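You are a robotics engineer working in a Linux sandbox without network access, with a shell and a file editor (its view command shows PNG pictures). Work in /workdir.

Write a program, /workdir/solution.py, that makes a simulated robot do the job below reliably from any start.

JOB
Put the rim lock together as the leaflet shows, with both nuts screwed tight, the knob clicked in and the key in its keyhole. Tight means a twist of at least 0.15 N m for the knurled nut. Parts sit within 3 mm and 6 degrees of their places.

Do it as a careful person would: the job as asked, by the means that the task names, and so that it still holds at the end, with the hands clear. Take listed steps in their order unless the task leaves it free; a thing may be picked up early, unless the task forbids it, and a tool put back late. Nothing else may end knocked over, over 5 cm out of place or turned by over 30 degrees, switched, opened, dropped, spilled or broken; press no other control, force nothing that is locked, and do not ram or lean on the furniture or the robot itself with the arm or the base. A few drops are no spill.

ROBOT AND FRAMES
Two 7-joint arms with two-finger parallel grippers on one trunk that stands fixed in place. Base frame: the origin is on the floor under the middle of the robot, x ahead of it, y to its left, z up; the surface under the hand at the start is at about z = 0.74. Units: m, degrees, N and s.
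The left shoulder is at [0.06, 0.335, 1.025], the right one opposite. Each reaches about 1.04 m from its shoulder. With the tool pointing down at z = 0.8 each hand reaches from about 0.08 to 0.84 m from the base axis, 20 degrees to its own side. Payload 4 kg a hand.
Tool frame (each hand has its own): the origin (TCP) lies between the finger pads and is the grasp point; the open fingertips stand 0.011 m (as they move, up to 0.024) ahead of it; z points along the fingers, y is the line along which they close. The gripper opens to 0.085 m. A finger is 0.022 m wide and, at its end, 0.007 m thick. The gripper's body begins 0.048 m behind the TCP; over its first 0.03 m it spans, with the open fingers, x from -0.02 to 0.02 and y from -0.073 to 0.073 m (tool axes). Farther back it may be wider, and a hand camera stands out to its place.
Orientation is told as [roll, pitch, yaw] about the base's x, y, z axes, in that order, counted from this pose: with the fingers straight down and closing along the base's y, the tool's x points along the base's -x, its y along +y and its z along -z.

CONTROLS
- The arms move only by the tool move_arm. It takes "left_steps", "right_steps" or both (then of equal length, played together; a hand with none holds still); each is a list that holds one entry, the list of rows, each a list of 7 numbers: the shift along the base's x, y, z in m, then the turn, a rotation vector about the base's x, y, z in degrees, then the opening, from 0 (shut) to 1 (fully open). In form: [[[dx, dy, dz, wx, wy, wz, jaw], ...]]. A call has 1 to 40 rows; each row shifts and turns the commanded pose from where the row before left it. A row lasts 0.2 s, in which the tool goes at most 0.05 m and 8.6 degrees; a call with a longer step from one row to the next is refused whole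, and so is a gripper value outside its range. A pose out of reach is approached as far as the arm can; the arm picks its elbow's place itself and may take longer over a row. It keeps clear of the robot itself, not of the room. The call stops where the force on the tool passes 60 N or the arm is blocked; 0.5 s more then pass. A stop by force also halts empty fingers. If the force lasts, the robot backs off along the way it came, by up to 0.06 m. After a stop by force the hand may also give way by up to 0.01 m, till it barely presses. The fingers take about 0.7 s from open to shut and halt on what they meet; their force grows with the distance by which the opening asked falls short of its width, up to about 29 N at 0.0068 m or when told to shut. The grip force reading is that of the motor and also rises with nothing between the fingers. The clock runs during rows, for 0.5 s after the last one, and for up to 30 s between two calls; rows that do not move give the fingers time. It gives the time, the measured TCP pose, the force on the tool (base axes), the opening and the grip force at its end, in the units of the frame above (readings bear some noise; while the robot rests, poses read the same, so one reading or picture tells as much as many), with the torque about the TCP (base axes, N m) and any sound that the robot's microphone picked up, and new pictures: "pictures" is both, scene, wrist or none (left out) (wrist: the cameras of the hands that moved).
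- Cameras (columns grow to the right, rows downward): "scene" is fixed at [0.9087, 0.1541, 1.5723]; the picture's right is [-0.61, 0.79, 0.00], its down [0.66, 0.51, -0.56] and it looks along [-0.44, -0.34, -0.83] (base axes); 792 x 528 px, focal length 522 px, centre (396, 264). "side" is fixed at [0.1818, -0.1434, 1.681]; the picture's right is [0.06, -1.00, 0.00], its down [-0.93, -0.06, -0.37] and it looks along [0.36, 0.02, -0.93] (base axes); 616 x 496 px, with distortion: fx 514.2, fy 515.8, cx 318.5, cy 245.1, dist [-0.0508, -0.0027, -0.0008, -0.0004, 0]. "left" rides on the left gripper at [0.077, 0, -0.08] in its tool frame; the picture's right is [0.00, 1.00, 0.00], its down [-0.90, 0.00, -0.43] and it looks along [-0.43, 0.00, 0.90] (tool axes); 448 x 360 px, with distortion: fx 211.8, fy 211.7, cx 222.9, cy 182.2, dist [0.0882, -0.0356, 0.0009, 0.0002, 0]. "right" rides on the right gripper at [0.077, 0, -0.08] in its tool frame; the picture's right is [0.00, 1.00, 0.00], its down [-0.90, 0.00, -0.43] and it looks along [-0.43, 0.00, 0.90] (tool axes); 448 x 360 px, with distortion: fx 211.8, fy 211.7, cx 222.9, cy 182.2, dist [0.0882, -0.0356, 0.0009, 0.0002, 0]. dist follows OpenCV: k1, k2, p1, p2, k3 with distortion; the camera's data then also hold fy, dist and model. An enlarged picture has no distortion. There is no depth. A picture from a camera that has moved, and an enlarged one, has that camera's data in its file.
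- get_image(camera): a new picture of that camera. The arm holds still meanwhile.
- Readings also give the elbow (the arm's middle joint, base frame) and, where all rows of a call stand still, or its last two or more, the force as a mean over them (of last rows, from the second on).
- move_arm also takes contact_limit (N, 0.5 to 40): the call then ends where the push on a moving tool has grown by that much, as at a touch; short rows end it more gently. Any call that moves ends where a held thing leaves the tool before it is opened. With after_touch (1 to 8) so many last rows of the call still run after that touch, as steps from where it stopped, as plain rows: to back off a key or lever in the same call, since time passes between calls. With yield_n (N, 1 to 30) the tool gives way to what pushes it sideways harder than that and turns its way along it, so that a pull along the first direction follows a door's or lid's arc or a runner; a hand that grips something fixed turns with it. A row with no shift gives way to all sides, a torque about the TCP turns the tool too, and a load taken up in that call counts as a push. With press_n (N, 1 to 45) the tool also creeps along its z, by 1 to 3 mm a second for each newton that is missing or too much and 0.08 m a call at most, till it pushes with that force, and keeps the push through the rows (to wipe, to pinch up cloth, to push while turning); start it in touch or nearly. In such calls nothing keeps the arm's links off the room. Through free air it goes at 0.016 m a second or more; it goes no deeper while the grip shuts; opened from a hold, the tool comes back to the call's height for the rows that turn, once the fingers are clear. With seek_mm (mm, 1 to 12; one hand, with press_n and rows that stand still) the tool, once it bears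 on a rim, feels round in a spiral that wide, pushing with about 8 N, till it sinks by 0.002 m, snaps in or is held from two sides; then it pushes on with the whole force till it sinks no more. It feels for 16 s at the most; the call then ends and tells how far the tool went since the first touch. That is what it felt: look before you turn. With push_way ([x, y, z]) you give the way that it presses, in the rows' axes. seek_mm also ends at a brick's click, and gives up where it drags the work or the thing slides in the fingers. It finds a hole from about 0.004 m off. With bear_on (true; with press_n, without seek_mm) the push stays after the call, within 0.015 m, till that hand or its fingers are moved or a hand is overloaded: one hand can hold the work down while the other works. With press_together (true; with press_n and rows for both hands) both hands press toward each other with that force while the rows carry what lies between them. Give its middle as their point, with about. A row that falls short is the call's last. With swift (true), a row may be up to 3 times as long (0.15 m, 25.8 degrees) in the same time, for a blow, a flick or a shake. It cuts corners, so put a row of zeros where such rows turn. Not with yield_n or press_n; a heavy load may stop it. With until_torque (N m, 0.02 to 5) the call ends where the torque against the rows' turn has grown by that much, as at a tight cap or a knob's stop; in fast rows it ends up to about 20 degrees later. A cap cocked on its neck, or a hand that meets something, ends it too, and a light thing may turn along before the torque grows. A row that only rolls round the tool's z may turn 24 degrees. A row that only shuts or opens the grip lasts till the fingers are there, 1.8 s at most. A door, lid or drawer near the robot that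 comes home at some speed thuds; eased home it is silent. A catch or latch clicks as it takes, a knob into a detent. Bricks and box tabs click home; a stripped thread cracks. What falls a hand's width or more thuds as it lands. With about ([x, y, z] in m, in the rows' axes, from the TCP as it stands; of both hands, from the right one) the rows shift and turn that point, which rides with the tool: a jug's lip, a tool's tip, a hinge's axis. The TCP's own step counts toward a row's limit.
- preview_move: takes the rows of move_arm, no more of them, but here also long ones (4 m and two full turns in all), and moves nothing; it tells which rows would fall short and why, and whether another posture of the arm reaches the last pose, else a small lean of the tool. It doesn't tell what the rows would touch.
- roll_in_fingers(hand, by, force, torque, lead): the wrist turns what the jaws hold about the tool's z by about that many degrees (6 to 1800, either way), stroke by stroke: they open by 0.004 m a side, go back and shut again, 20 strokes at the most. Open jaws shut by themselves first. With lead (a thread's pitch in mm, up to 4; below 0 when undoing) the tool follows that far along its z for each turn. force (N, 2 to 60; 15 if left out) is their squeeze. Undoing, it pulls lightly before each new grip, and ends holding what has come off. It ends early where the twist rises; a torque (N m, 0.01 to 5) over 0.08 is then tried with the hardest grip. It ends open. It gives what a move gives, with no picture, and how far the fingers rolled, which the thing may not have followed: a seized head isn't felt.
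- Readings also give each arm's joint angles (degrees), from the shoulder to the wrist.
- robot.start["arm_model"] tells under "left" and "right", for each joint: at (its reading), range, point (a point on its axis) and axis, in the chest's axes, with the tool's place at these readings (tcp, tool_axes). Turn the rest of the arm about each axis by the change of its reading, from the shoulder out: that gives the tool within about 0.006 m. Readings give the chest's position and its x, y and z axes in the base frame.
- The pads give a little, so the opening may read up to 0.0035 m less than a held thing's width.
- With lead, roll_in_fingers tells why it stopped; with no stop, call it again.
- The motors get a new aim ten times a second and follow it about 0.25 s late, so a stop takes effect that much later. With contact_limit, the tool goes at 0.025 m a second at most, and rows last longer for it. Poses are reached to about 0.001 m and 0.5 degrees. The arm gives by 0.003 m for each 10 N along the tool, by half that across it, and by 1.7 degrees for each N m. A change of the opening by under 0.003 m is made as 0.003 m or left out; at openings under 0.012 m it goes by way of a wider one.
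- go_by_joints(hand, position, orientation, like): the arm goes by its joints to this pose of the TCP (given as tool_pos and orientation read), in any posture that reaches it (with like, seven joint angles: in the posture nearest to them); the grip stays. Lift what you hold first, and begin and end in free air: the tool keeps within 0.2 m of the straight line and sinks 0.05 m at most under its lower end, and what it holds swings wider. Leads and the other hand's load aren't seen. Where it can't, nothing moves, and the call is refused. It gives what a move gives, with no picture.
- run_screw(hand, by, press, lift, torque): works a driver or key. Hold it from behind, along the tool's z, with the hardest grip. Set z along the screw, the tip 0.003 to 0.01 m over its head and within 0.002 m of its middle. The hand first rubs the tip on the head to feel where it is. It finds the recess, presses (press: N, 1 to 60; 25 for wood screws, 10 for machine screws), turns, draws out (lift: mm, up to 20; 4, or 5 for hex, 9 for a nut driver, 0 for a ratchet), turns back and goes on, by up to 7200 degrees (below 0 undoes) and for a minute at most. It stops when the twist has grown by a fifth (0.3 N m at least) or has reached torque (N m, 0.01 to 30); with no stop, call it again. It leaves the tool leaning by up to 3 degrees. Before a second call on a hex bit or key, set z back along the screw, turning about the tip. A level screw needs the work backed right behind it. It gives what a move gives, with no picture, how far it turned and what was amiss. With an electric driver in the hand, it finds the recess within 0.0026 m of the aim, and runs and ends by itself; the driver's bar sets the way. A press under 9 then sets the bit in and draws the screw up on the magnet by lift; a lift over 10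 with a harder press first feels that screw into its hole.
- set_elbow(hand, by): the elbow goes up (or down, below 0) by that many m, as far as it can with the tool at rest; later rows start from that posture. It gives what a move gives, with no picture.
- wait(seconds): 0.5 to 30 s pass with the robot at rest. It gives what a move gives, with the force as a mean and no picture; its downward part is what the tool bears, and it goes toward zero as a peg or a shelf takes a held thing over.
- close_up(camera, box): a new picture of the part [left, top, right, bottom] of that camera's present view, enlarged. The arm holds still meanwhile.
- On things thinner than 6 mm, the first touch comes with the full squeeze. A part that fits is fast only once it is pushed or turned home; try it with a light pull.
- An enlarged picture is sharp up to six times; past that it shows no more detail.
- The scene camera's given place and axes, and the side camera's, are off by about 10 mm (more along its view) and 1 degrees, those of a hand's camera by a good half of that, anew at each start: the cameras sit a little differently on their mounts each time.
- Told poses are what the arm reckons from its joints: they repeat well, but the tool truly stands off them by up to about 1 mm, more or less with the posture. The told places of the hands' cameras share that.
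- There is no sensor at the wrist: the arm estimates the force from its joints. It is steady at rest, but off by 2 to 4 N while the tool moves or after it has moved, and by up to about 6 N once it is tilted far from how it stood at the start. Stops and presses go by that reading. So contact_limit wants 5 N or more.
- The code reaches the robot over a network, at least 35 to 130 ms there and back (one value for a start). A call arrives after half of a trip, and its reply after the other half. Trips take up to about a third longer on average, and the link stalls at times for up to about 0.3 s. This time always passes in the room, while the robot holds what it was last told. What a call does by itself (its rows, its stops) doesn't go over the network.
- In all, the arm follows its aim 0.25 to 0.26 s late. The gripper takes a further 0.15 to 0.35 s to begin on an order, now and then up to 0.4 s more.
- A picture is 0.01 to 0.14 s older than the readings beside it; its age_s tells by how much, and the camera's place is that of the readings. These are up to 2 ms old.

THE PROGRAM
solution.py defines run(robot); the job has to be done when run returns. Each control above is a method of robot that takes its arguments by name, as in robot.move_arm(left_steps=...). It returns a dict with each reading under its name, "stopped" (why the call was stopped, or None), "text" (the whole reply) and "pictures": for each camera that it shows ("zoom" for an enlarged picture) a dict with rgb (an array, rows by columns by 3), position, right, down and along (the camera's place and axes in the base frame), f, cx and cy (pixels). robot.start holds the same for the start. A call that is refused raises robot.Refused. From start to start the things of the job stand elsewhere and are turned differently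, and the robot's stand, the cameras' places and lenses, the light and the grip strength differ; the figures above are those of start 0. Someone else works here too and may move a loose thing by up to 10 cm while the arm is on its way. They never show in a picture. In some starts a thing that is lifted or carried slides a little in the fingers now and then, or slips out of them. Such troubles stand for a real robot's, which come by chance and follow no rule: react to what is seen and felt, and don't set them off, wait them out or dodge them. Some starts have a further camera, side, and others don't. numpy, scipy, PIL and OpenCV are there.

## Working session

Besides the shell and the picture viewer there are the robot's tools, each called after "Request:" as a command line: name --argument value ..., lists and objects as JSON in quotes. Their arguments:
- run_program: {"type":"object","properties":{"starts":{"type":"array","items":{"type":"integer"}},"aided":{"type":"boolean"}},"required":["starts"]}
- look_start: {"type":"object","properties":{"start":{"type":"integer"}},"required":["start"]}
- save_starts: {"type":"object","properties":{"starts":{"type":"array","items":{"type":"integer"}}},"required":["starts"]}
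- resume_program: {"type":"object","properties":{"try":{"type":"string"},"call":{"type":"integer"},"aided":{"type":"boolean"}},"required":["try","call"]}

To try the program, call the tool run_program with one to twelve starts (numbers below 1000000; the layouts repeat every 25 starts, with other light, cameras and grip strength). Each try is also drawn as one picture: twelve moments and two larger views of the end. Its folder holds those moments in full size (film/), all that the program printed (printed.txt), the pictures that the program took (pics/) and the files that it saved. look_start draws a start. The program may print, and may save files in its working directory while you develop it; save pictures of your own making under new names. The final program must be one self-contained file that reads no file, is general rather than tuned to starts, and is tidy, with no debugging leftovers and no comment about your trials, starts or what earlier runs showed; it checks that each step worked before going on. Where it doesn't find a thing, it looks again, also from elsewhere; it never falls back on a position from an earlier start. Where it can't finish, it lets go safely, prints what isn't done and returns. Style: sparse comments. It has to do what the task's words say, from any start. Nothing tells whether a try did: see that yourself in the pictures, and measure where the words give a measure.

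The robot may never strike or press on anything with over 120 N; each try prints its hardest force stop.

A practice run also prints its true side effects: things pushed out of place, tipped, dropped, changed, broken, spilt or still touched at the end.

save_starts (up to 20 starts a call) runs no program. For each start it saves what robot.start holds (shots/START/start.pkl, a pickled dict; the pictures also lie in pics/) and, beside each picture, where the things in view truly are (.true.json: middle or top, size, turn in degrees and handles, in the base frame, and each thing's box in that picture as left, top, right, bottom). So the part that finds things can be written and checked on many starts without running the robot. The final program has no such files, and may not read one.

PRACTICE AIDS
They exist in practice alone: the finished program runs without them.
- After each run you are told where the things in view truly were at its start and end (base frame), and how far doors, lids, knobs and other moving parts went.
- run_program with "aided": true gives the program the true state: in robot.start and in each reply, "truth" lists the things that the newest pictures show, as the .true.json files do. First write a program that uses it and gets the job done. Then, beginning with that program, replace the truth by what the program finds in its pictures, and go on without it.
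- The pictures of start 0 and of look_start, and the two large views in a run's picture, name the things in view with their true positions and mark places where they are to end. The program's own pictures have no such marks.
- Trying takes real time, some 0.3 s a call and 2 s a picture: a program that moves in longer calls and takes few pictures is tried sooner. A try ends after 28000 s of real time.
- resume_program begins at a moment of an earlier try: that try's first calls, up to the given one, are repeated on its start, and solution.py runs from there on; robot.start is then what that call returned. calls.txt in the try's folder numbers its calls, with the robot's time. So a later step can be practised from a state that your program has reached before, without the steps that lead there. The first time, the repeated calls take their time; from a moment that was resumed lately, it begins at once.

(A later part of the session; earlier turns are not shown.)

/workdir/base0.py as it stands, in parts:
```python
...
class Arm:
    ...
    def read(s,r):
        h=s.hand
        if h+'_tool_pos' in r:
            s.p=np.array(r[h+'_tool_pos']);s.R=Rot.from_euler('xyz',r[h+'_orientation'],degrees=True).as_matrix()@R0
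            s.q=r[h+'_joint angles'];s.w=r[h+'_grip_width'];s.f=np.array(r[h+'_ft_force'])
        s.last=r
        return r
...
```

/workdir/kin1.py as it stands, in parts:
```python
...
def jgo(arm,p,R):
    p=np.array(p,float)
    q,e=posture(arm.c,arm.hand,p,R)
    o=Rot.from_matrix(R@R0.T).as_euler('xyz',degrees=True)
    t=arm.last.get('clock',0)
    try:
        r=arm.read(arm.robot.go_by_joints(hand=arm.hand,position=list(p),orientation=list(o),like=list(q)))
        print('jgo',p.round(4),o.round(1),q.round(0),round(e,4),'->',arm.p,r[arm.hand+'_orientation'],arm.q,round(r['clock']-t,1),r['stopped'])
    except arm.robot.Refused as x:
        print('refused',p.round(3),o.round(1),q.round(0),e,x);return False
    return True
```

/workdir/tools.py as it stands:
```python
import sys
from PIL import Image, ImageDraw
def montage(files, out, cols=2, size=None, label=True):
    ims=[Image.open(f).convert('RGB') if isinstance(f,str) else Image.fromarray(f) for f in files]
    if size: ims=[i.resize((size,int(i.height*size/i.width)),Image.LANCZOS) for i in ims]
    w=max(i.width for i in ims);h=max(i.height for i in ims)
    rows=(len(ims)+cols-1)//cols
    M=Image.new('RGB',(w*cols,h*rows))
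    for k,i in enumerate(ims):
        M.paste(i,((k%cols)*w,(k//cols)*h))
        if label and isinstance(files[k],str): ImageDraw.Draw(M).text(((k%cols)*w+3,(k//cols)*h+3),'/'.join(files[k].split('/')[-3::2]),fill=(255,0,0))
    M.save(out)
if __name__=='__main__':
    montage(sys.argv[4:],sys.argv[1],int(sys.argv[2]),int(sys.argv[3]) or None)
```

View /workdir/tmp/m.png

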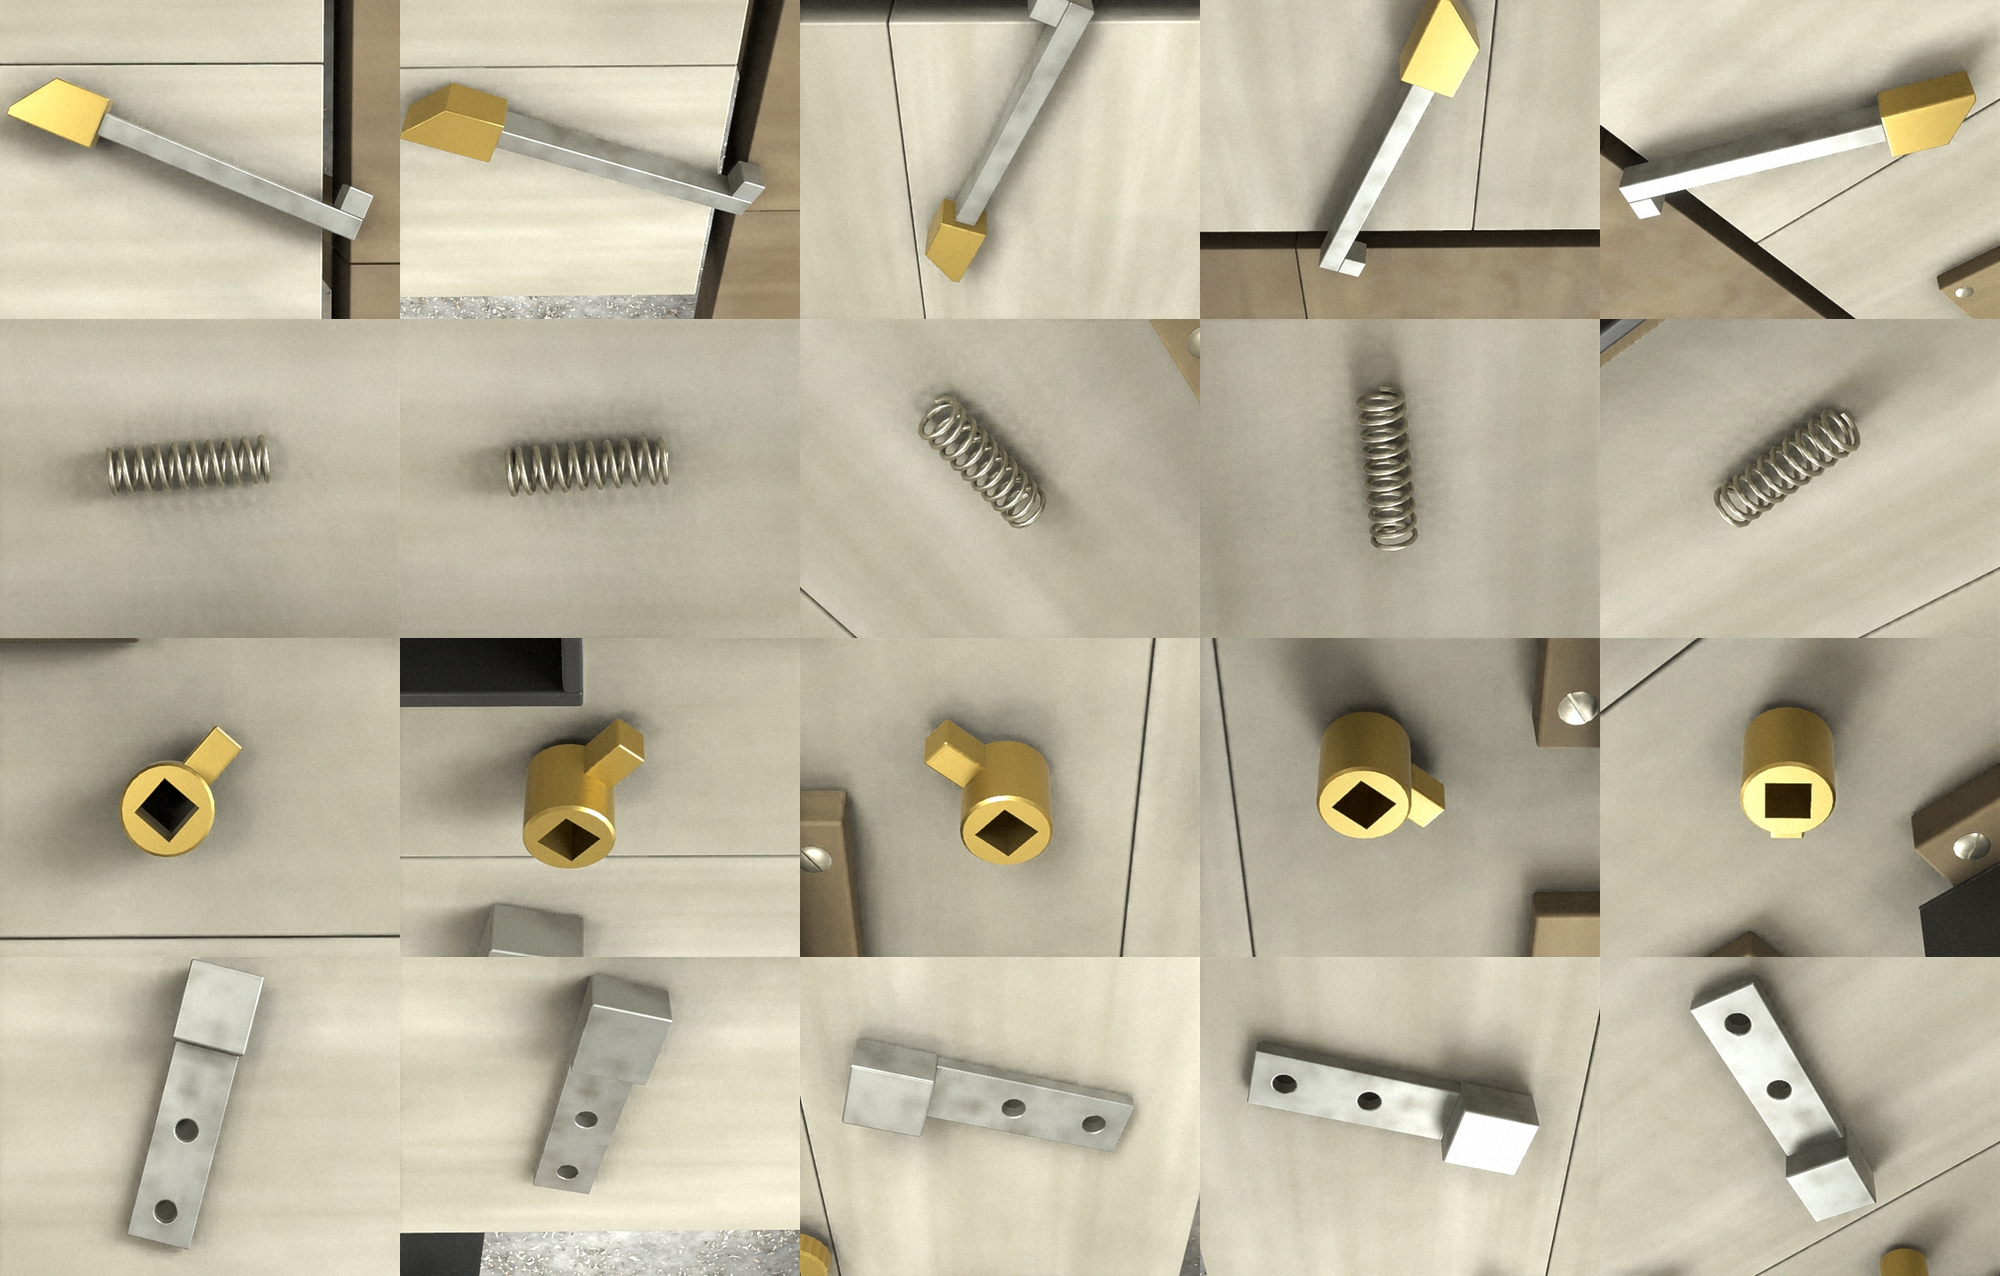

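View /workdir/tmp/m2.png

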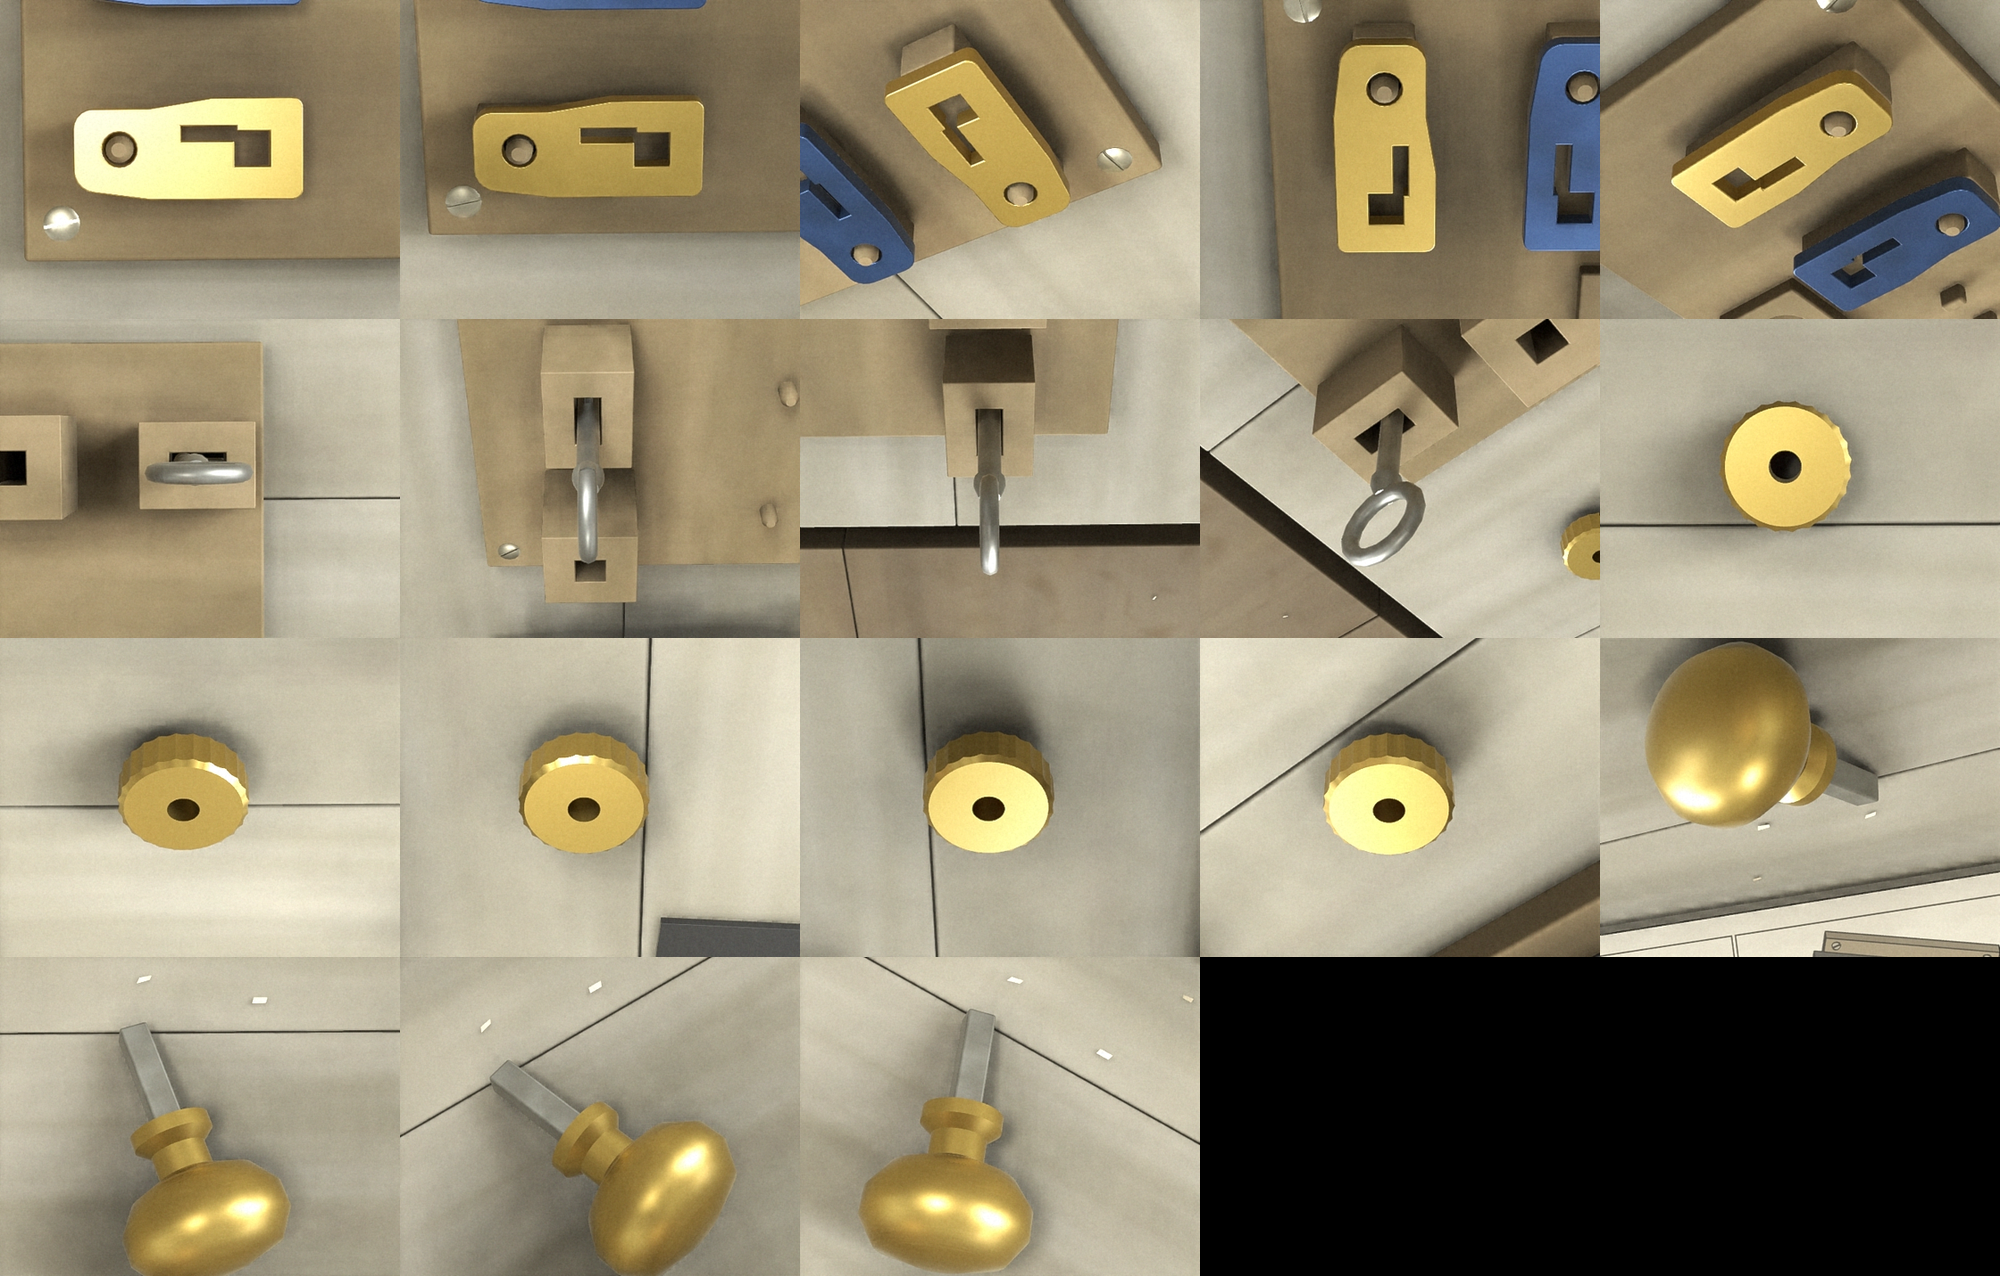

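View /workdir/tmp/m3.png

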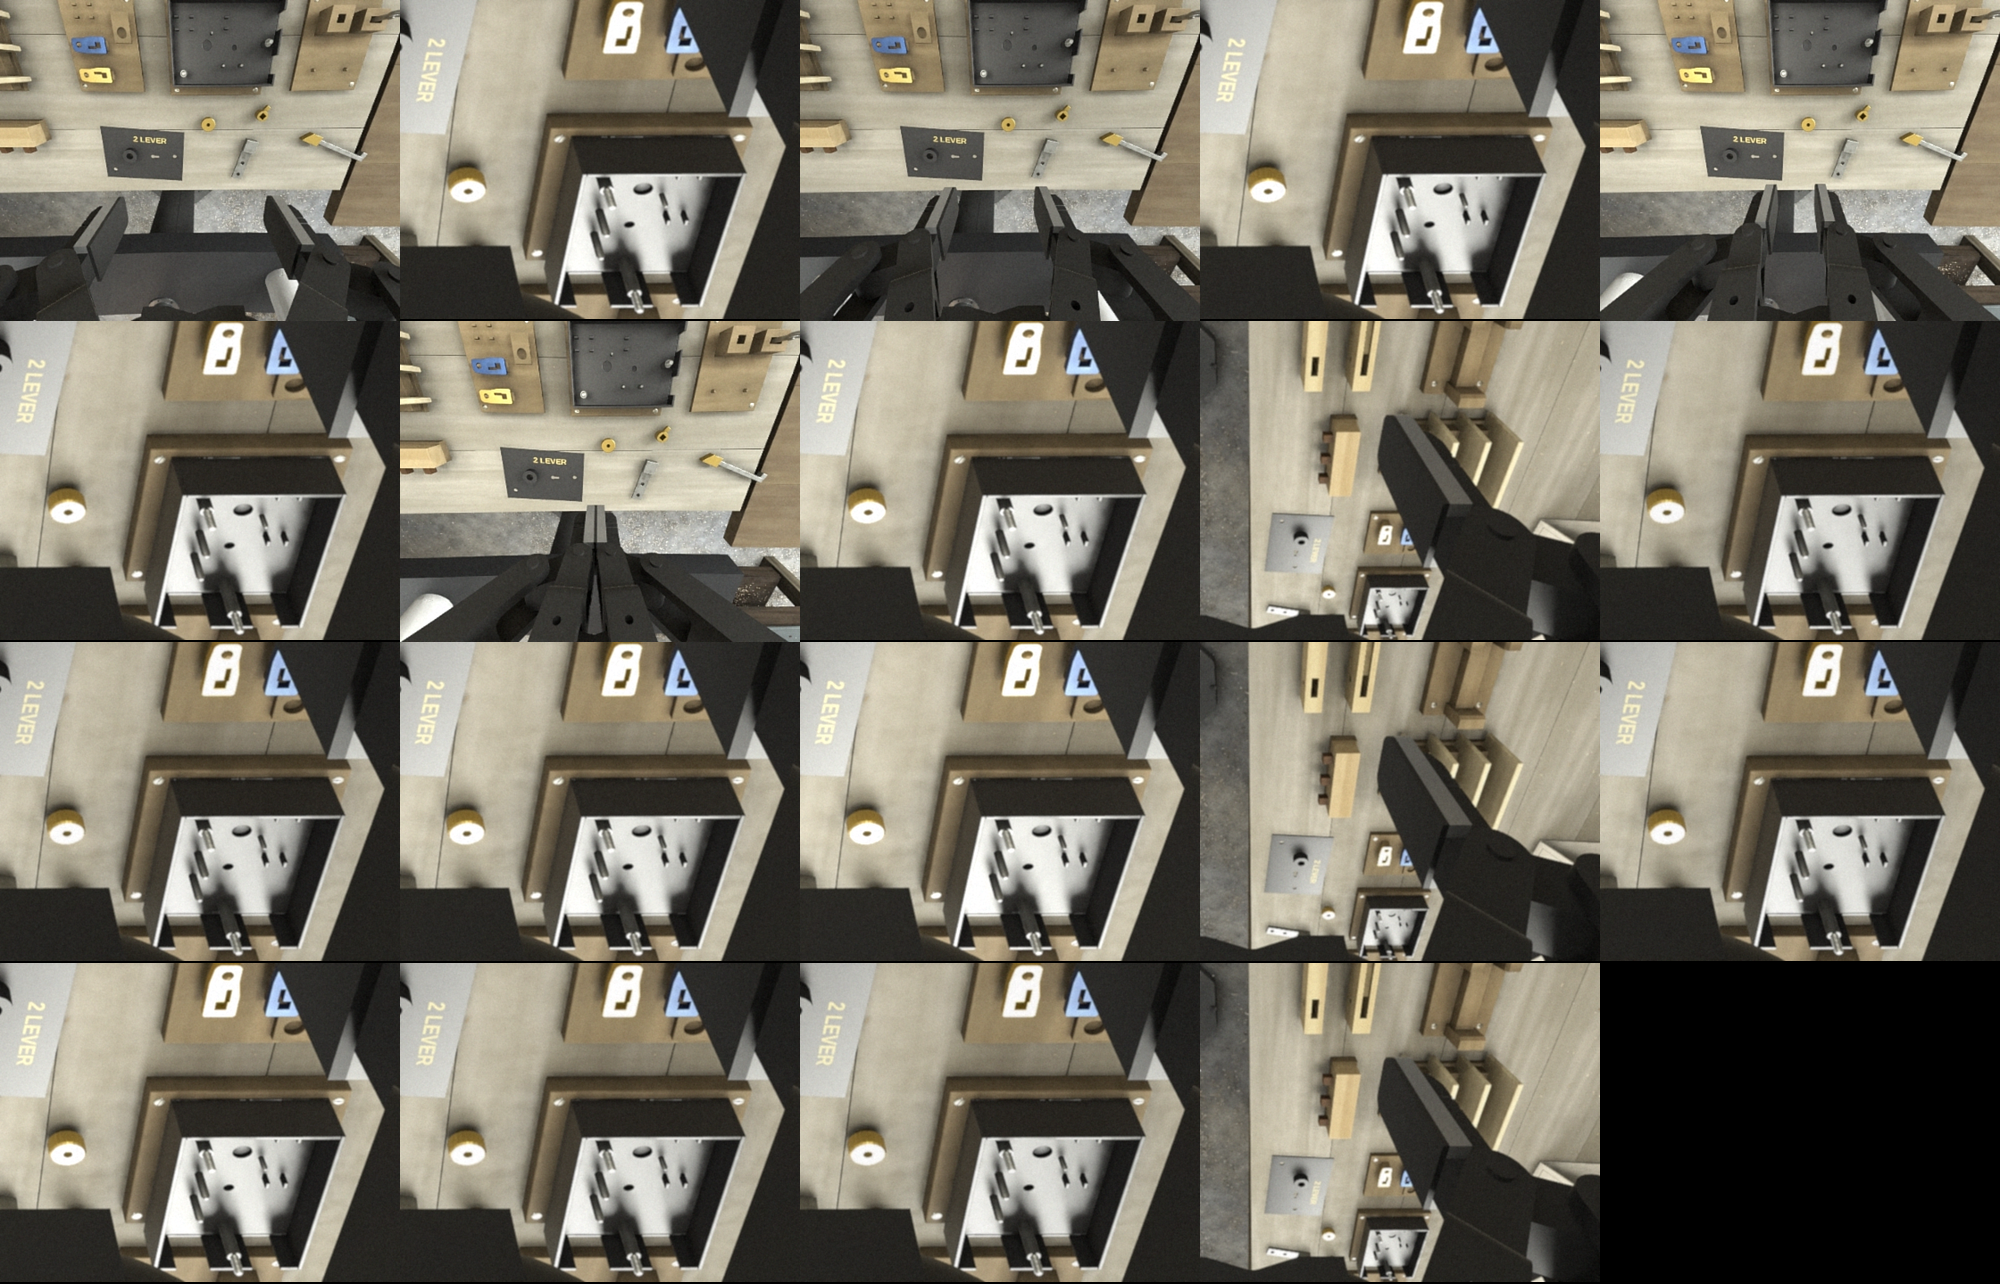

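```bash
cd /workdir; mkdir -p src data; cp runs/005_start0/data.pkl data/d005.pkl; cat > src/a_geom.py <<'EOF'
"""Assembles the rim lock: finds each part by fitting its edges to hand-camera pictures, then places it."""
import itertools

import cv2
import numpy as np
from scipy import ndimage
from scipy.spatial import Delaunay, cKDTree
from scipy.spatial.transform import Rotation

MM = 1e-3
UP = np.array([0., 0., 1.])


# Rigid motions, as 4 x 4 matrices.

def pose(p=(0, 0, 0), R=np.eye(3)):
    T = np.eye(4)
    T[:3, :3], T[:3, 3] = R, p
    return T


def turn(axis, degrees):
    return Rotation.from_rotvec(unit(np.array(axis, float)) * degrees, degrees=True).as_matrix()


def at(x=0, y=0, z=0, yaw=0):
    return pose(np.array([x, y, z]) * MM, turn(UP, yaw))


def inv(T):
    return pose(-T[:3, :3].T @ T[:3, 3], T[:3, :3].T)


def apply(T, pts):
    return np.asarray(pts) @ T[:3, :3].T + T[:3, 3]


def unit(v):
    return v / (np.linalg.norm(v, axis=-1, keepdims=True) + 1e-12)


def twist(x):
    return pose(x[:3], Rotation.from_rotvec(x[3:]).as_matrix())


def untwist(T):
    return np.r_[T[:3, 3], Rotation.from_matrix(T[:3, :3]).as_rotvec()]


def angle(R):
    return np.degrees(Rotation.from_matrix(R[:3, :3]).magnitude())


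def heading(T):
    return np.degrees(np.arctan2(T[1, 0], T[0, 0]))


def lean(T):
    return np.degrees(np.arccos(np.clip(T[2, 2], -1, 1)))


def wrap(a, period=360):
    return (a + period / 2) % period - period / 2


def swing(a, b):
    """The smallest rotation that takes direction a to direction b."""
    axis = np.cross(a, b)
    return turn(axis, np.degrees(np.arctan2(np.linalg.norm(axis), np.dot(a, b))))


EOF
cat > dev.py <<'EOF'
import numpy as np, cv2, pickle, sys, glob, json
np.set_printoptions(precision=3,suppress=True,linewidth=160)
exec(open('/workdir/src/a_geom.py').read())
from tools import montage
def camT(p):
    return pose(p['position'],Rotation.from_matrix(np.array([p['right'],p['down'],p['along']]).T).as_matrix())
def ortho_grid(p,delta,frame,box,z,s=6,grid=5,gamma=1.0,axes=(0,1,2)):
    u0,u1,v0,v1=box
    U,V=np.meshgrid(np.arange(u0,u1,1/s),np.arange(v1,v0,-1/s))
    P=np.zeros(U.shape+(3,));P[...,axes[0]]=U;P[...,axes[1]]=V;P[...,axes[2]]=z
    c=apply(inv(camT(p)@delta)@frame,P*MM)
    x=(p['f']*c[...,0]/c[...,2]+p['cx']).astype('f4');y=(p['f']*c[...,1]/c[...,2]+p['cy']).astype('f4')
    im=cv2.remap(p['rgb'],x,y,cv2.INTER_CUBIC)
    im=(255*(im/255.)**gamma).astype('u1');ov=im.copy()
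    for u in range(int(np.ceil(u0/grid))*grid,int(u1),grid):
        cv2.line(ov,(int((u-u0)*s),0),(int((u-u0)*s),im.shape[0]),(255,0,0) if u%(2*grid)==0 else (0,160,255))
    for v in range(int(np.ceil(v0/grid))*grid,int(v1),grid):
        cv2.line(ov,(0,int((v1-v)*s)),(im.shape[1],int((v1-v)*s)),(255,0,0) if v%(2*grid)==0 else (0,160,255))
    im=cv2.addWeighted(im,0.7,ov,0.3,0)
    for u in range(int(np.ceil(u0/grid/2))*grid*2,int(u1),grid*2):cv2.putText(im,str(u),(int((u-u0)*s)-8,12),0,0.4,(255,0,0))
    for v in range(int(np.ceil(v0/grid/2))*grid*2,int(v1),grid*2):cv2.putText(im,str(v),(0,int((v1-v)*s)+4),0,0.4,(255,0,0))
    return im
EOF
cat > tmp/t.py <<'EOF'
from dev import *
from scipy.optimize import least_squares
D=pickle.load(open('data/d005.pkl','rb'))
# dark hole centres of nut and follower, plus screw heads, as first calibration points
obs=[]
def hole(i):
    im=D[i][1]['rgb'].astype(float)
    br=((im[...,0]-im[...,2])>70)&(im[...,0]>130)
    lab,n=ndimage.label(br);k=np.argmax(np.bincount(lab.ravel())[1:])+1
    m=lab==k;h=ndimage.binary_fill_holes(m)&~m
    lab,n=ndimage.label(h);a=np.bincount(lab.ravel())[1:];k=np.argmax(a)+1
    return np.array(ndimage.center_of_mass(lab==k))[::-1]
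for j,I in enumerate([range(10,15),range(39,44)]):
    for i in I:obs.append((j,i,hole(i)))
def res(x):
    r=[]
    for j,i,uv in obs:
        p=D[i][1];c=apply(inv(camT(p)@twist(x[:6])),x[6+3*j:9+3*j])
        r+=list(p['f']*c[:2]/c[2]+[p['cx'],p['cy']]-uv)
    return np.r_[r,x[:3]/0.005,x[3:6]/0.01]
s=least_squares(res,np.r_[np.zeros(6),0.512,-0.215,0.76,0.492,-0.121,0.753])
print(s.x*1000,s.fun)
d=twist(s.x[:6]);np.save('data/delta0.npy',d)
F=at(605,-125,740,-90)
montage([ortho_grid(D[57][1],d,F,(-90,90,-70,70),z,s=5.5,gamma=0.7) for z in(14,36)],'tmp/m.png',2)
EOF
PYTHONPATH=. python3 tmp/t.py
```

```text
Traceback (most recent call last):
  File "/workdir/tmp/t.py", line 1, in <module>
    from dev import *
  File "/workdir/dev.py", line 1, in <module>
    import numpy as np, cv2, pickle, sys, glob, json
ModuleNotFoundError: No module named 'cv2'
```

View /workdir/tmp/m.png

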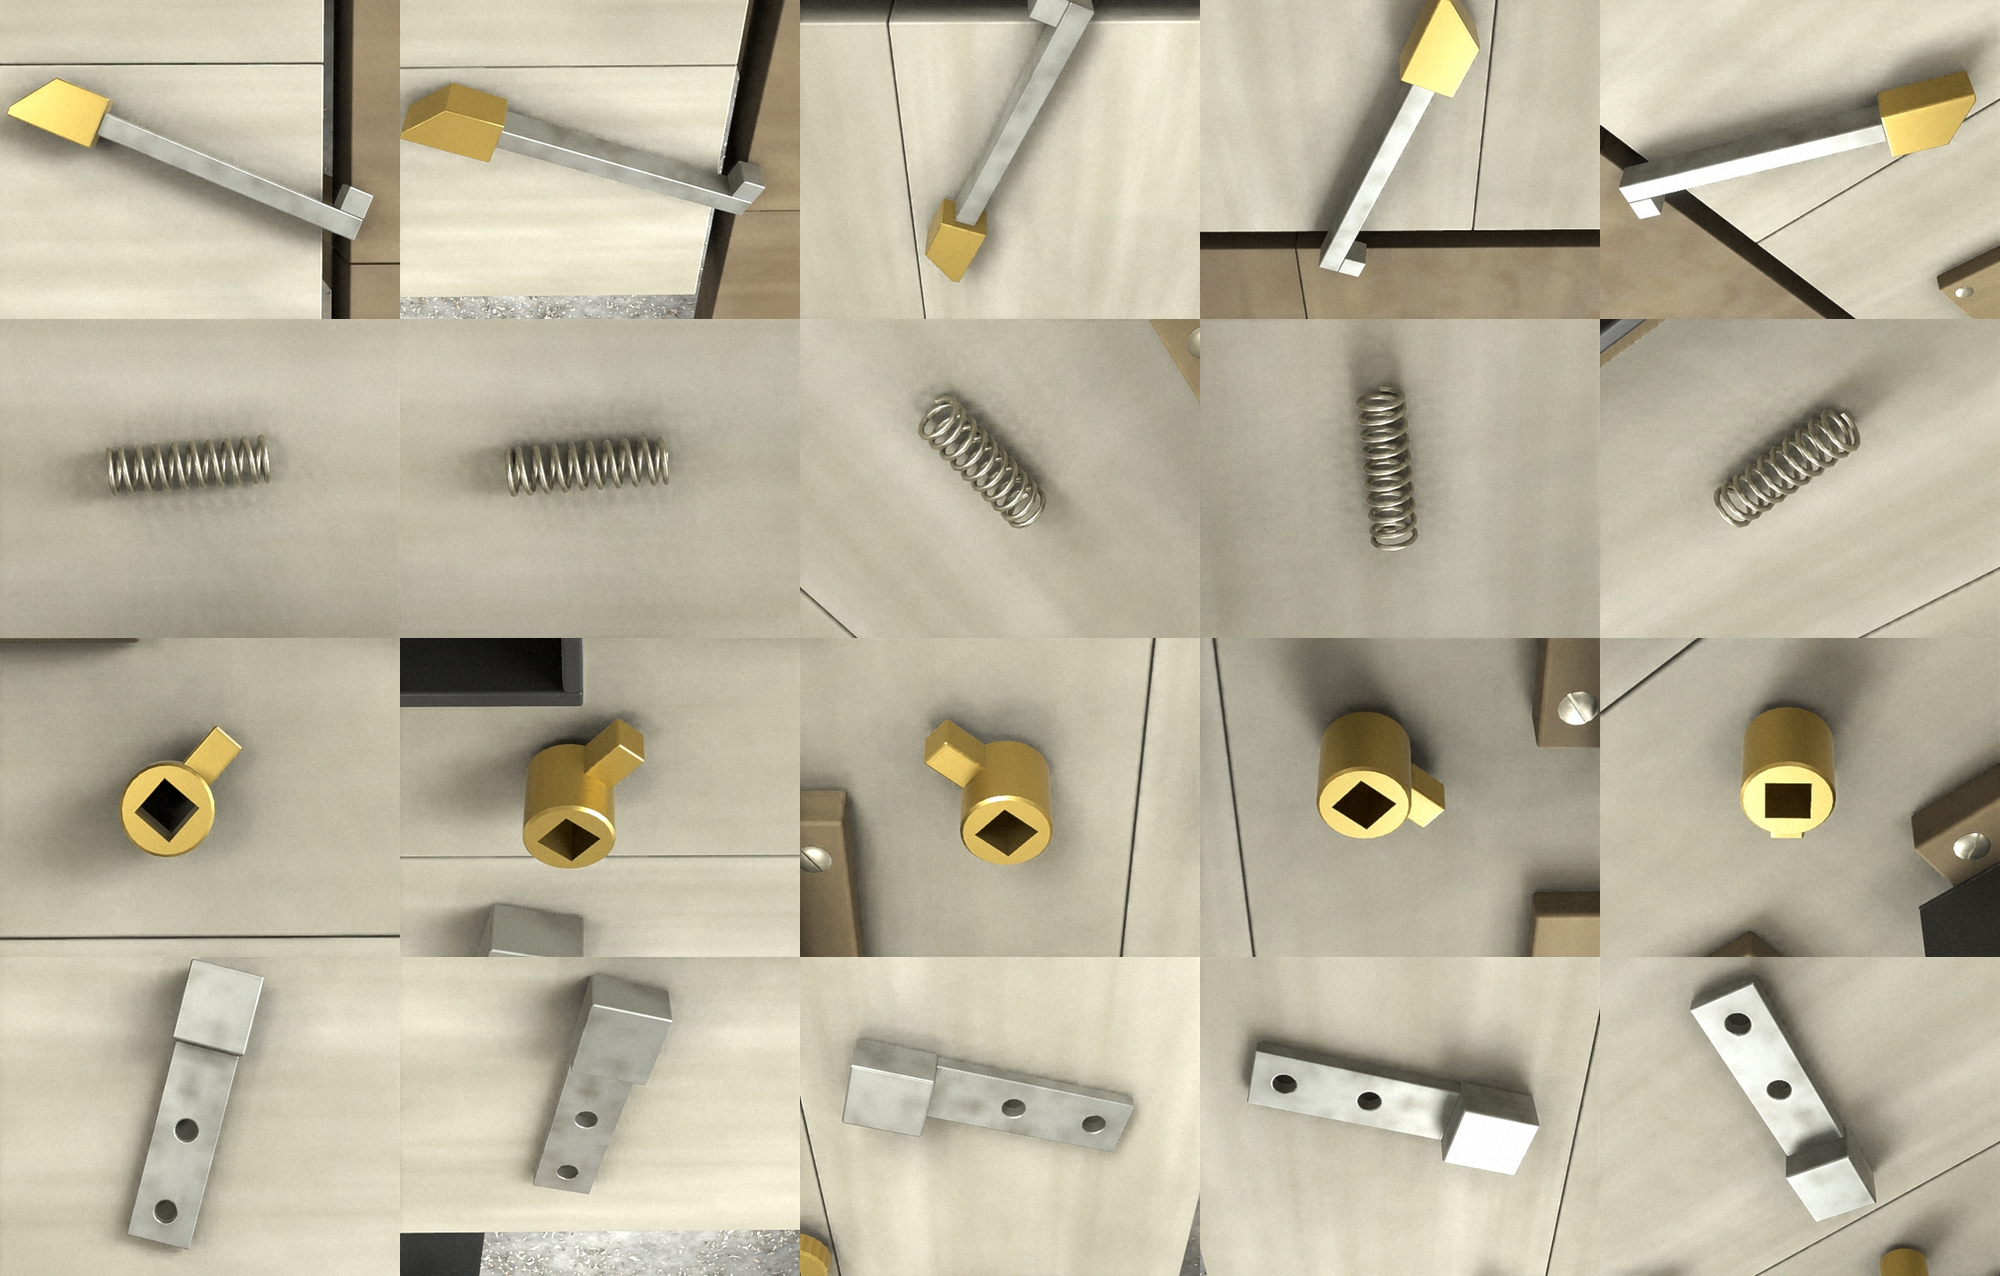

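```bash
cd /workdir; echo $PYTHONPATH; cat > py <<'EOF'
#!/bin/bash
cd /workdir; PYTHONPATH=/workdir:$PYTHONPATH exec python3 "$@"
EOF
chmod +x py; ./py tmp/t.py
```

```text
[   2.975    2.114   -0.189   -0.877   -1.627    3.619  508.165 -212.464  760.265  492.559 -121.659  752.962] [ 0.958 -0.391 -1.497 -0.035  0.355 -0.458 -0.314  0.45   0.266  0.076  0.434  0.39  -1.052 -0.031  0.472 -0.612  0.26  -0.253  0.106  0.869  0.595  0.423
 -0.038 -0.088 -0.163  0.362]
```

View /workdir/tmp/m.png

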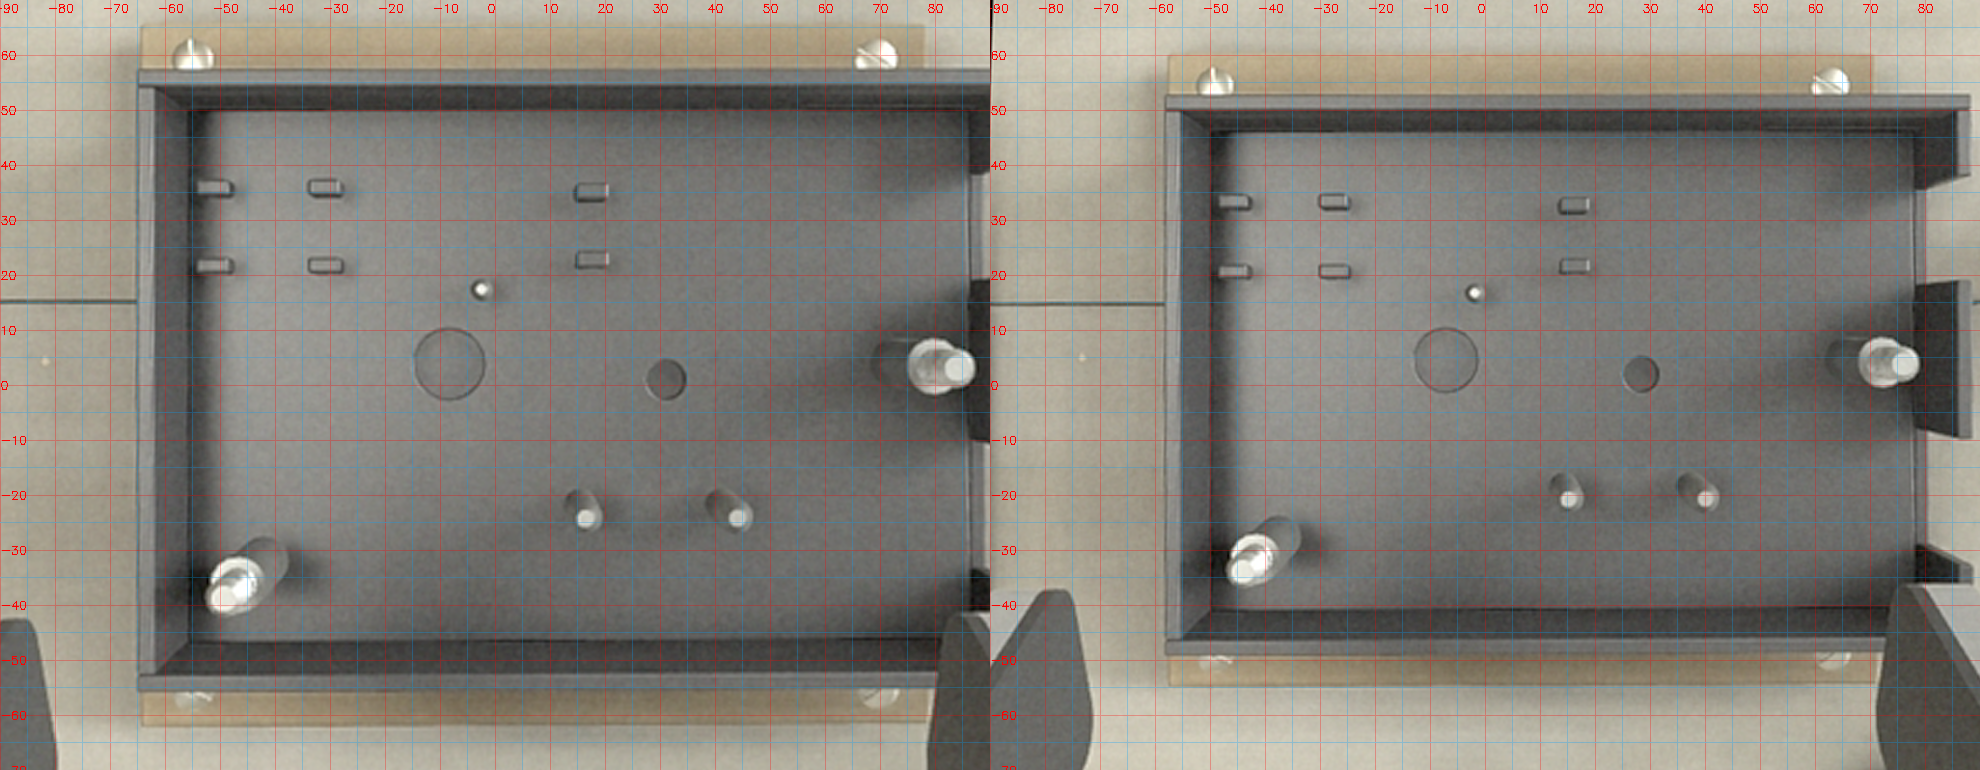

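```bash
cd /workdir; cat > src/b_mesh.py <<'EOF'
# Shapes, in mm. A solid is a stack of rings; a model is a list of solids.

DARK, STEEL, BRASS, BLUE, WOOD = range(5)


def circle(x, y, r, n=24):
    a = np.arange(n) * 2 * np.pi / n
    return np.c_[x + r * np.cos(a), y + r * np.sin(a)]


def rect(x0, x1, y0, y1):
    return np.array([[x0, y0], [x1, y0], [x1, y1], [x0, y1]], float)


def ring(outline, z):
    return np.c_[outline, np.full(len(outline), z)]


def prism(colour, outline, z0, z1, *holes):
    loops = [np.array(outline, float)] + [np.array(h, float)[::-1] for h in holes]
    return colour, [np.array([ring(o, z0), ring(o, z1)]) for o in loops]


def box(colour, x0, x1, y0, y1, z0, z1, *holes):
    return prism(colour, rect(x0, x1, y0, y1), z0, z1, *holes)


def lathe(colour, x, y, profile, *holes, n=24):
    bores = prism(colour, [], profile[0][1], profile[-1][1], *holes)[1][1:] if holes else []
    return colour, [np.array([ring(circle(x, y, r, n), z) for r, z in profile])] + bores


def wire(colour, path, r, across):
    t = unit(np.gradient(path, axis=0))
    a = unit(np.cross(t, across))
    c = circle(0, 0, r, 12)
    return colour, [path[:, None] + c[:, :1] * a[:, None] + c[:, 1:] * np.cross(t, a)[:, None]]


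def moved(solid, T):
    return solid[0], [apply(T, r * MM) / MM for r in solid[1]]


class Model:
    """Faces for ray casting, and points along every edge that can show in a picture."""

    def __init__(self, solids, spacing=0.8):
        self.solids = []
        edges = []
        for colour, stacks in solids:
            stacks = [s * MM for s in stacks]
            caps = [unit(np.cross(r, np.roll(r, -1, 0)).sum(0)) for r in (stacks[0][0], stacks[0][-1])]
            caps[0] = -caps[0]
            tris, normals, signs, starts = [], [], [], []
            for s in stacks:
                nxt = np.roll(s, -1, 1)
                n = unit(np.cross(nxt[1:] - s[:-1], s[1:] - nxt[:-1]))
                around = np.concatenate([np.broadcast_to(caps[0], n[:1].shape), n,
                                         np.broadcast_to(caps[1], n[:1].shape)])
                for e in ((s, nxt, around[:-1], around[1:]), (s[:-1], s[1:], np.roll(n, 1, 1), n)):
                    edges.append(np.stack(e, 2).reshape(-1, 4, 3))
                quads = np.stack([s[:-1], nxt[:-1], nxt[1:], s[:-1], nxt[1:], s[1:]], 2).reshape(-1, 3, 3)
                starts += range(len(signs), len(signs) + len(quads), 2)
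                tris.append(quads)
                normals += list(n.reshape(-1, 3))
                signs += [1] * len(quads)
            for end, n in zip((0, -1), caps):
                rim = np.concatenate([np.stack([s[end], np.roll(s[end], -1, 0)], 1) for s in stacks])
                hub = np.broadcast_to(stacks[0][end].mean(0), (len(rim), 1, 3))
                area = np.cross(rim[:, 0] - hub[:, 0], rim[:, 1] - hub[:, 0]) @ n
                starts.append(len(signs))
                tris.append(np.concatenate([hub, rim], 1))
                normals.append(n)
                signs += list(np.sign(area) * (1 if end else -1))
            tris = np.concatenate(tris)
            lo, hi = tris.min((0, 1)), tris.max((0, 1))
            self.solids.append((colour, tris, np.array(signs, np.int8), np.array(starts), np.array(normals), lo, hi))
        self.edges = np.concatenate(edges)
        a, b, n1, n2 = self.edges.transpose(1, 0, 2)
        bend = (n1 * n2).sum(1)
        length = np.linalg.norm(b - a, axis=1)
        count = np.where((bend < 0.9999) & (length > 0.2 * MM), np.ceil(length / (spacing * MM)), 0).astype(int)
        k = np.repeat(np.arange(len(a)), count)
        order = np.random.default_rng(0).permutation(len(k))
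        t = ((np.arange(len(k)) - (np.cumsum(count) - count)[k] + 0.5) / count[k])[order]
        k = k[order]
        self.edge, self.frac = k, t
        self.points = a[k] + t[:, None] * (b - a)[k]
        self.tangent, self.n1, self.n2 = unit(b - a)[k], n1[k], n2[k]
        self.sharp = bend[k] < np.cos(np.radians(38))
        self.lo = np.min([s[5] for s in self.solids], 0)
        self.hi = np.max([s[6] for s in self.solids], 0)
        self.centre = (self.lo + self.hi) / 2
        self.radius = np.linalg.norm(self.points - self.centre, axis=1).max()

    def cast(self, eye, rays):
        """Per ray: the first hit, in lengths of that ray, and the colour there."""
        depth, colours = np.full(len(rays), np.inf), np.full(len(rays), -1)
        step = 1 / np.where(np.abs(rays) < 1e-12, 1e-12, rays)
        for colour, tris, signs, starts, normals, lo, hi in self.solids:
            t0, t1 = (lo - eye) * step, (hi - eye) * step
            k = np.flatnonzero(np.minimum(t0, t1).max(1) <= np.maximum(t0, t1).min(1))
            if not len(k):
                continue
            v = tris - eye
            d = rays[k].astype(np.float32)
            sides = [d @ np.cross(v[:, i - 1], v[:, i]).T.astype(np.float32) > 0 for i in range(3)]
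            inside = (sides[0] == sides[1]) & (sides[1] == sides[2])
            hit = np.add.reduceat(inside * signs, starts, axis=1) > 0
            offset = (v[starts, 0] * normals).sum(1)
            i, j = np.nonzero(hit & (offset < 0))
            t = offset[j] / np.minimum((rays[k[i]] * normals[j]).sum(1), -1e-12)
            first = np.full(len(rays), np.inf)
            np.minimum.at(first, k[i], t)
            colours[first < depth] = colour
            depth = np.minimum(depth, first)
        return depth, colours

    def outline(self, eye):
        """The edge points that are creases or silhouettes as seen from eye."""
        to_eye = eye - self.points
        f1, f2 = (to_eye * self.n1).sum(1) > 0, (to_eye * self.n2).sum(1) > 0
        return np.flatnonzero((f1 != f2) | (self.sharp & f1))


def cast(bodies, eye, rays):
    depth, colours = np.full(len(rays), np.inf), np.full(len(rays), -1)
    for model, T in bodies:
        d, c = model.cast(apply(inv(T), eye), rays @ T[:3, :3])
        colours = np.where(d < depth, c, colours)
        depth = np.minimum(depth, d)
    return depth, colours


def in_sight(bodies, eye, points, slack=0.6 * MM):
    rays = points - eye
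    return cast(bodies, eye, rays)[0] > 1 - slack / np.linalg.norm(rays, axis=1)


EOF
cat > tmp/t.py <<'EOF'
from dev import *
D=pickle.load(open('data/d005.pkl','rb'));d=np.load('data/delta0.npy');d=d
G=ortho_grid
montage([G(D[0][1],d,at(448,-353,740,67),(-70,70,-17,17),12,s=7),G(D[15][1],d,at(420,-192,740,-15),(-70,70,-17,17),7,s=7),
 G(D[20][1],d,at(569,51,740,-90),(-35,35,-12,12),21,s=14,grid=2),G(D[25][1],d,at(607,51,740,-90),(-35,35,-12,12),21,s=14,grid=2)],'tmp/m.png',2)
montage([G(D[30][1],d,at(429,2,740,-94),(-80,80,-56,56),2,s=4,gamma=.7),G(D[48][1],d,at(607,-140,740,-90),(-240,-90,-75,75),8,s=4),
 G(D[53][1],d,at(607,-140,740,-90),(80,230,-75,75),8,s=4)],'tmp/m2.png',3)
EOF
./py tmp/t.py
```

```text
(no output)
```

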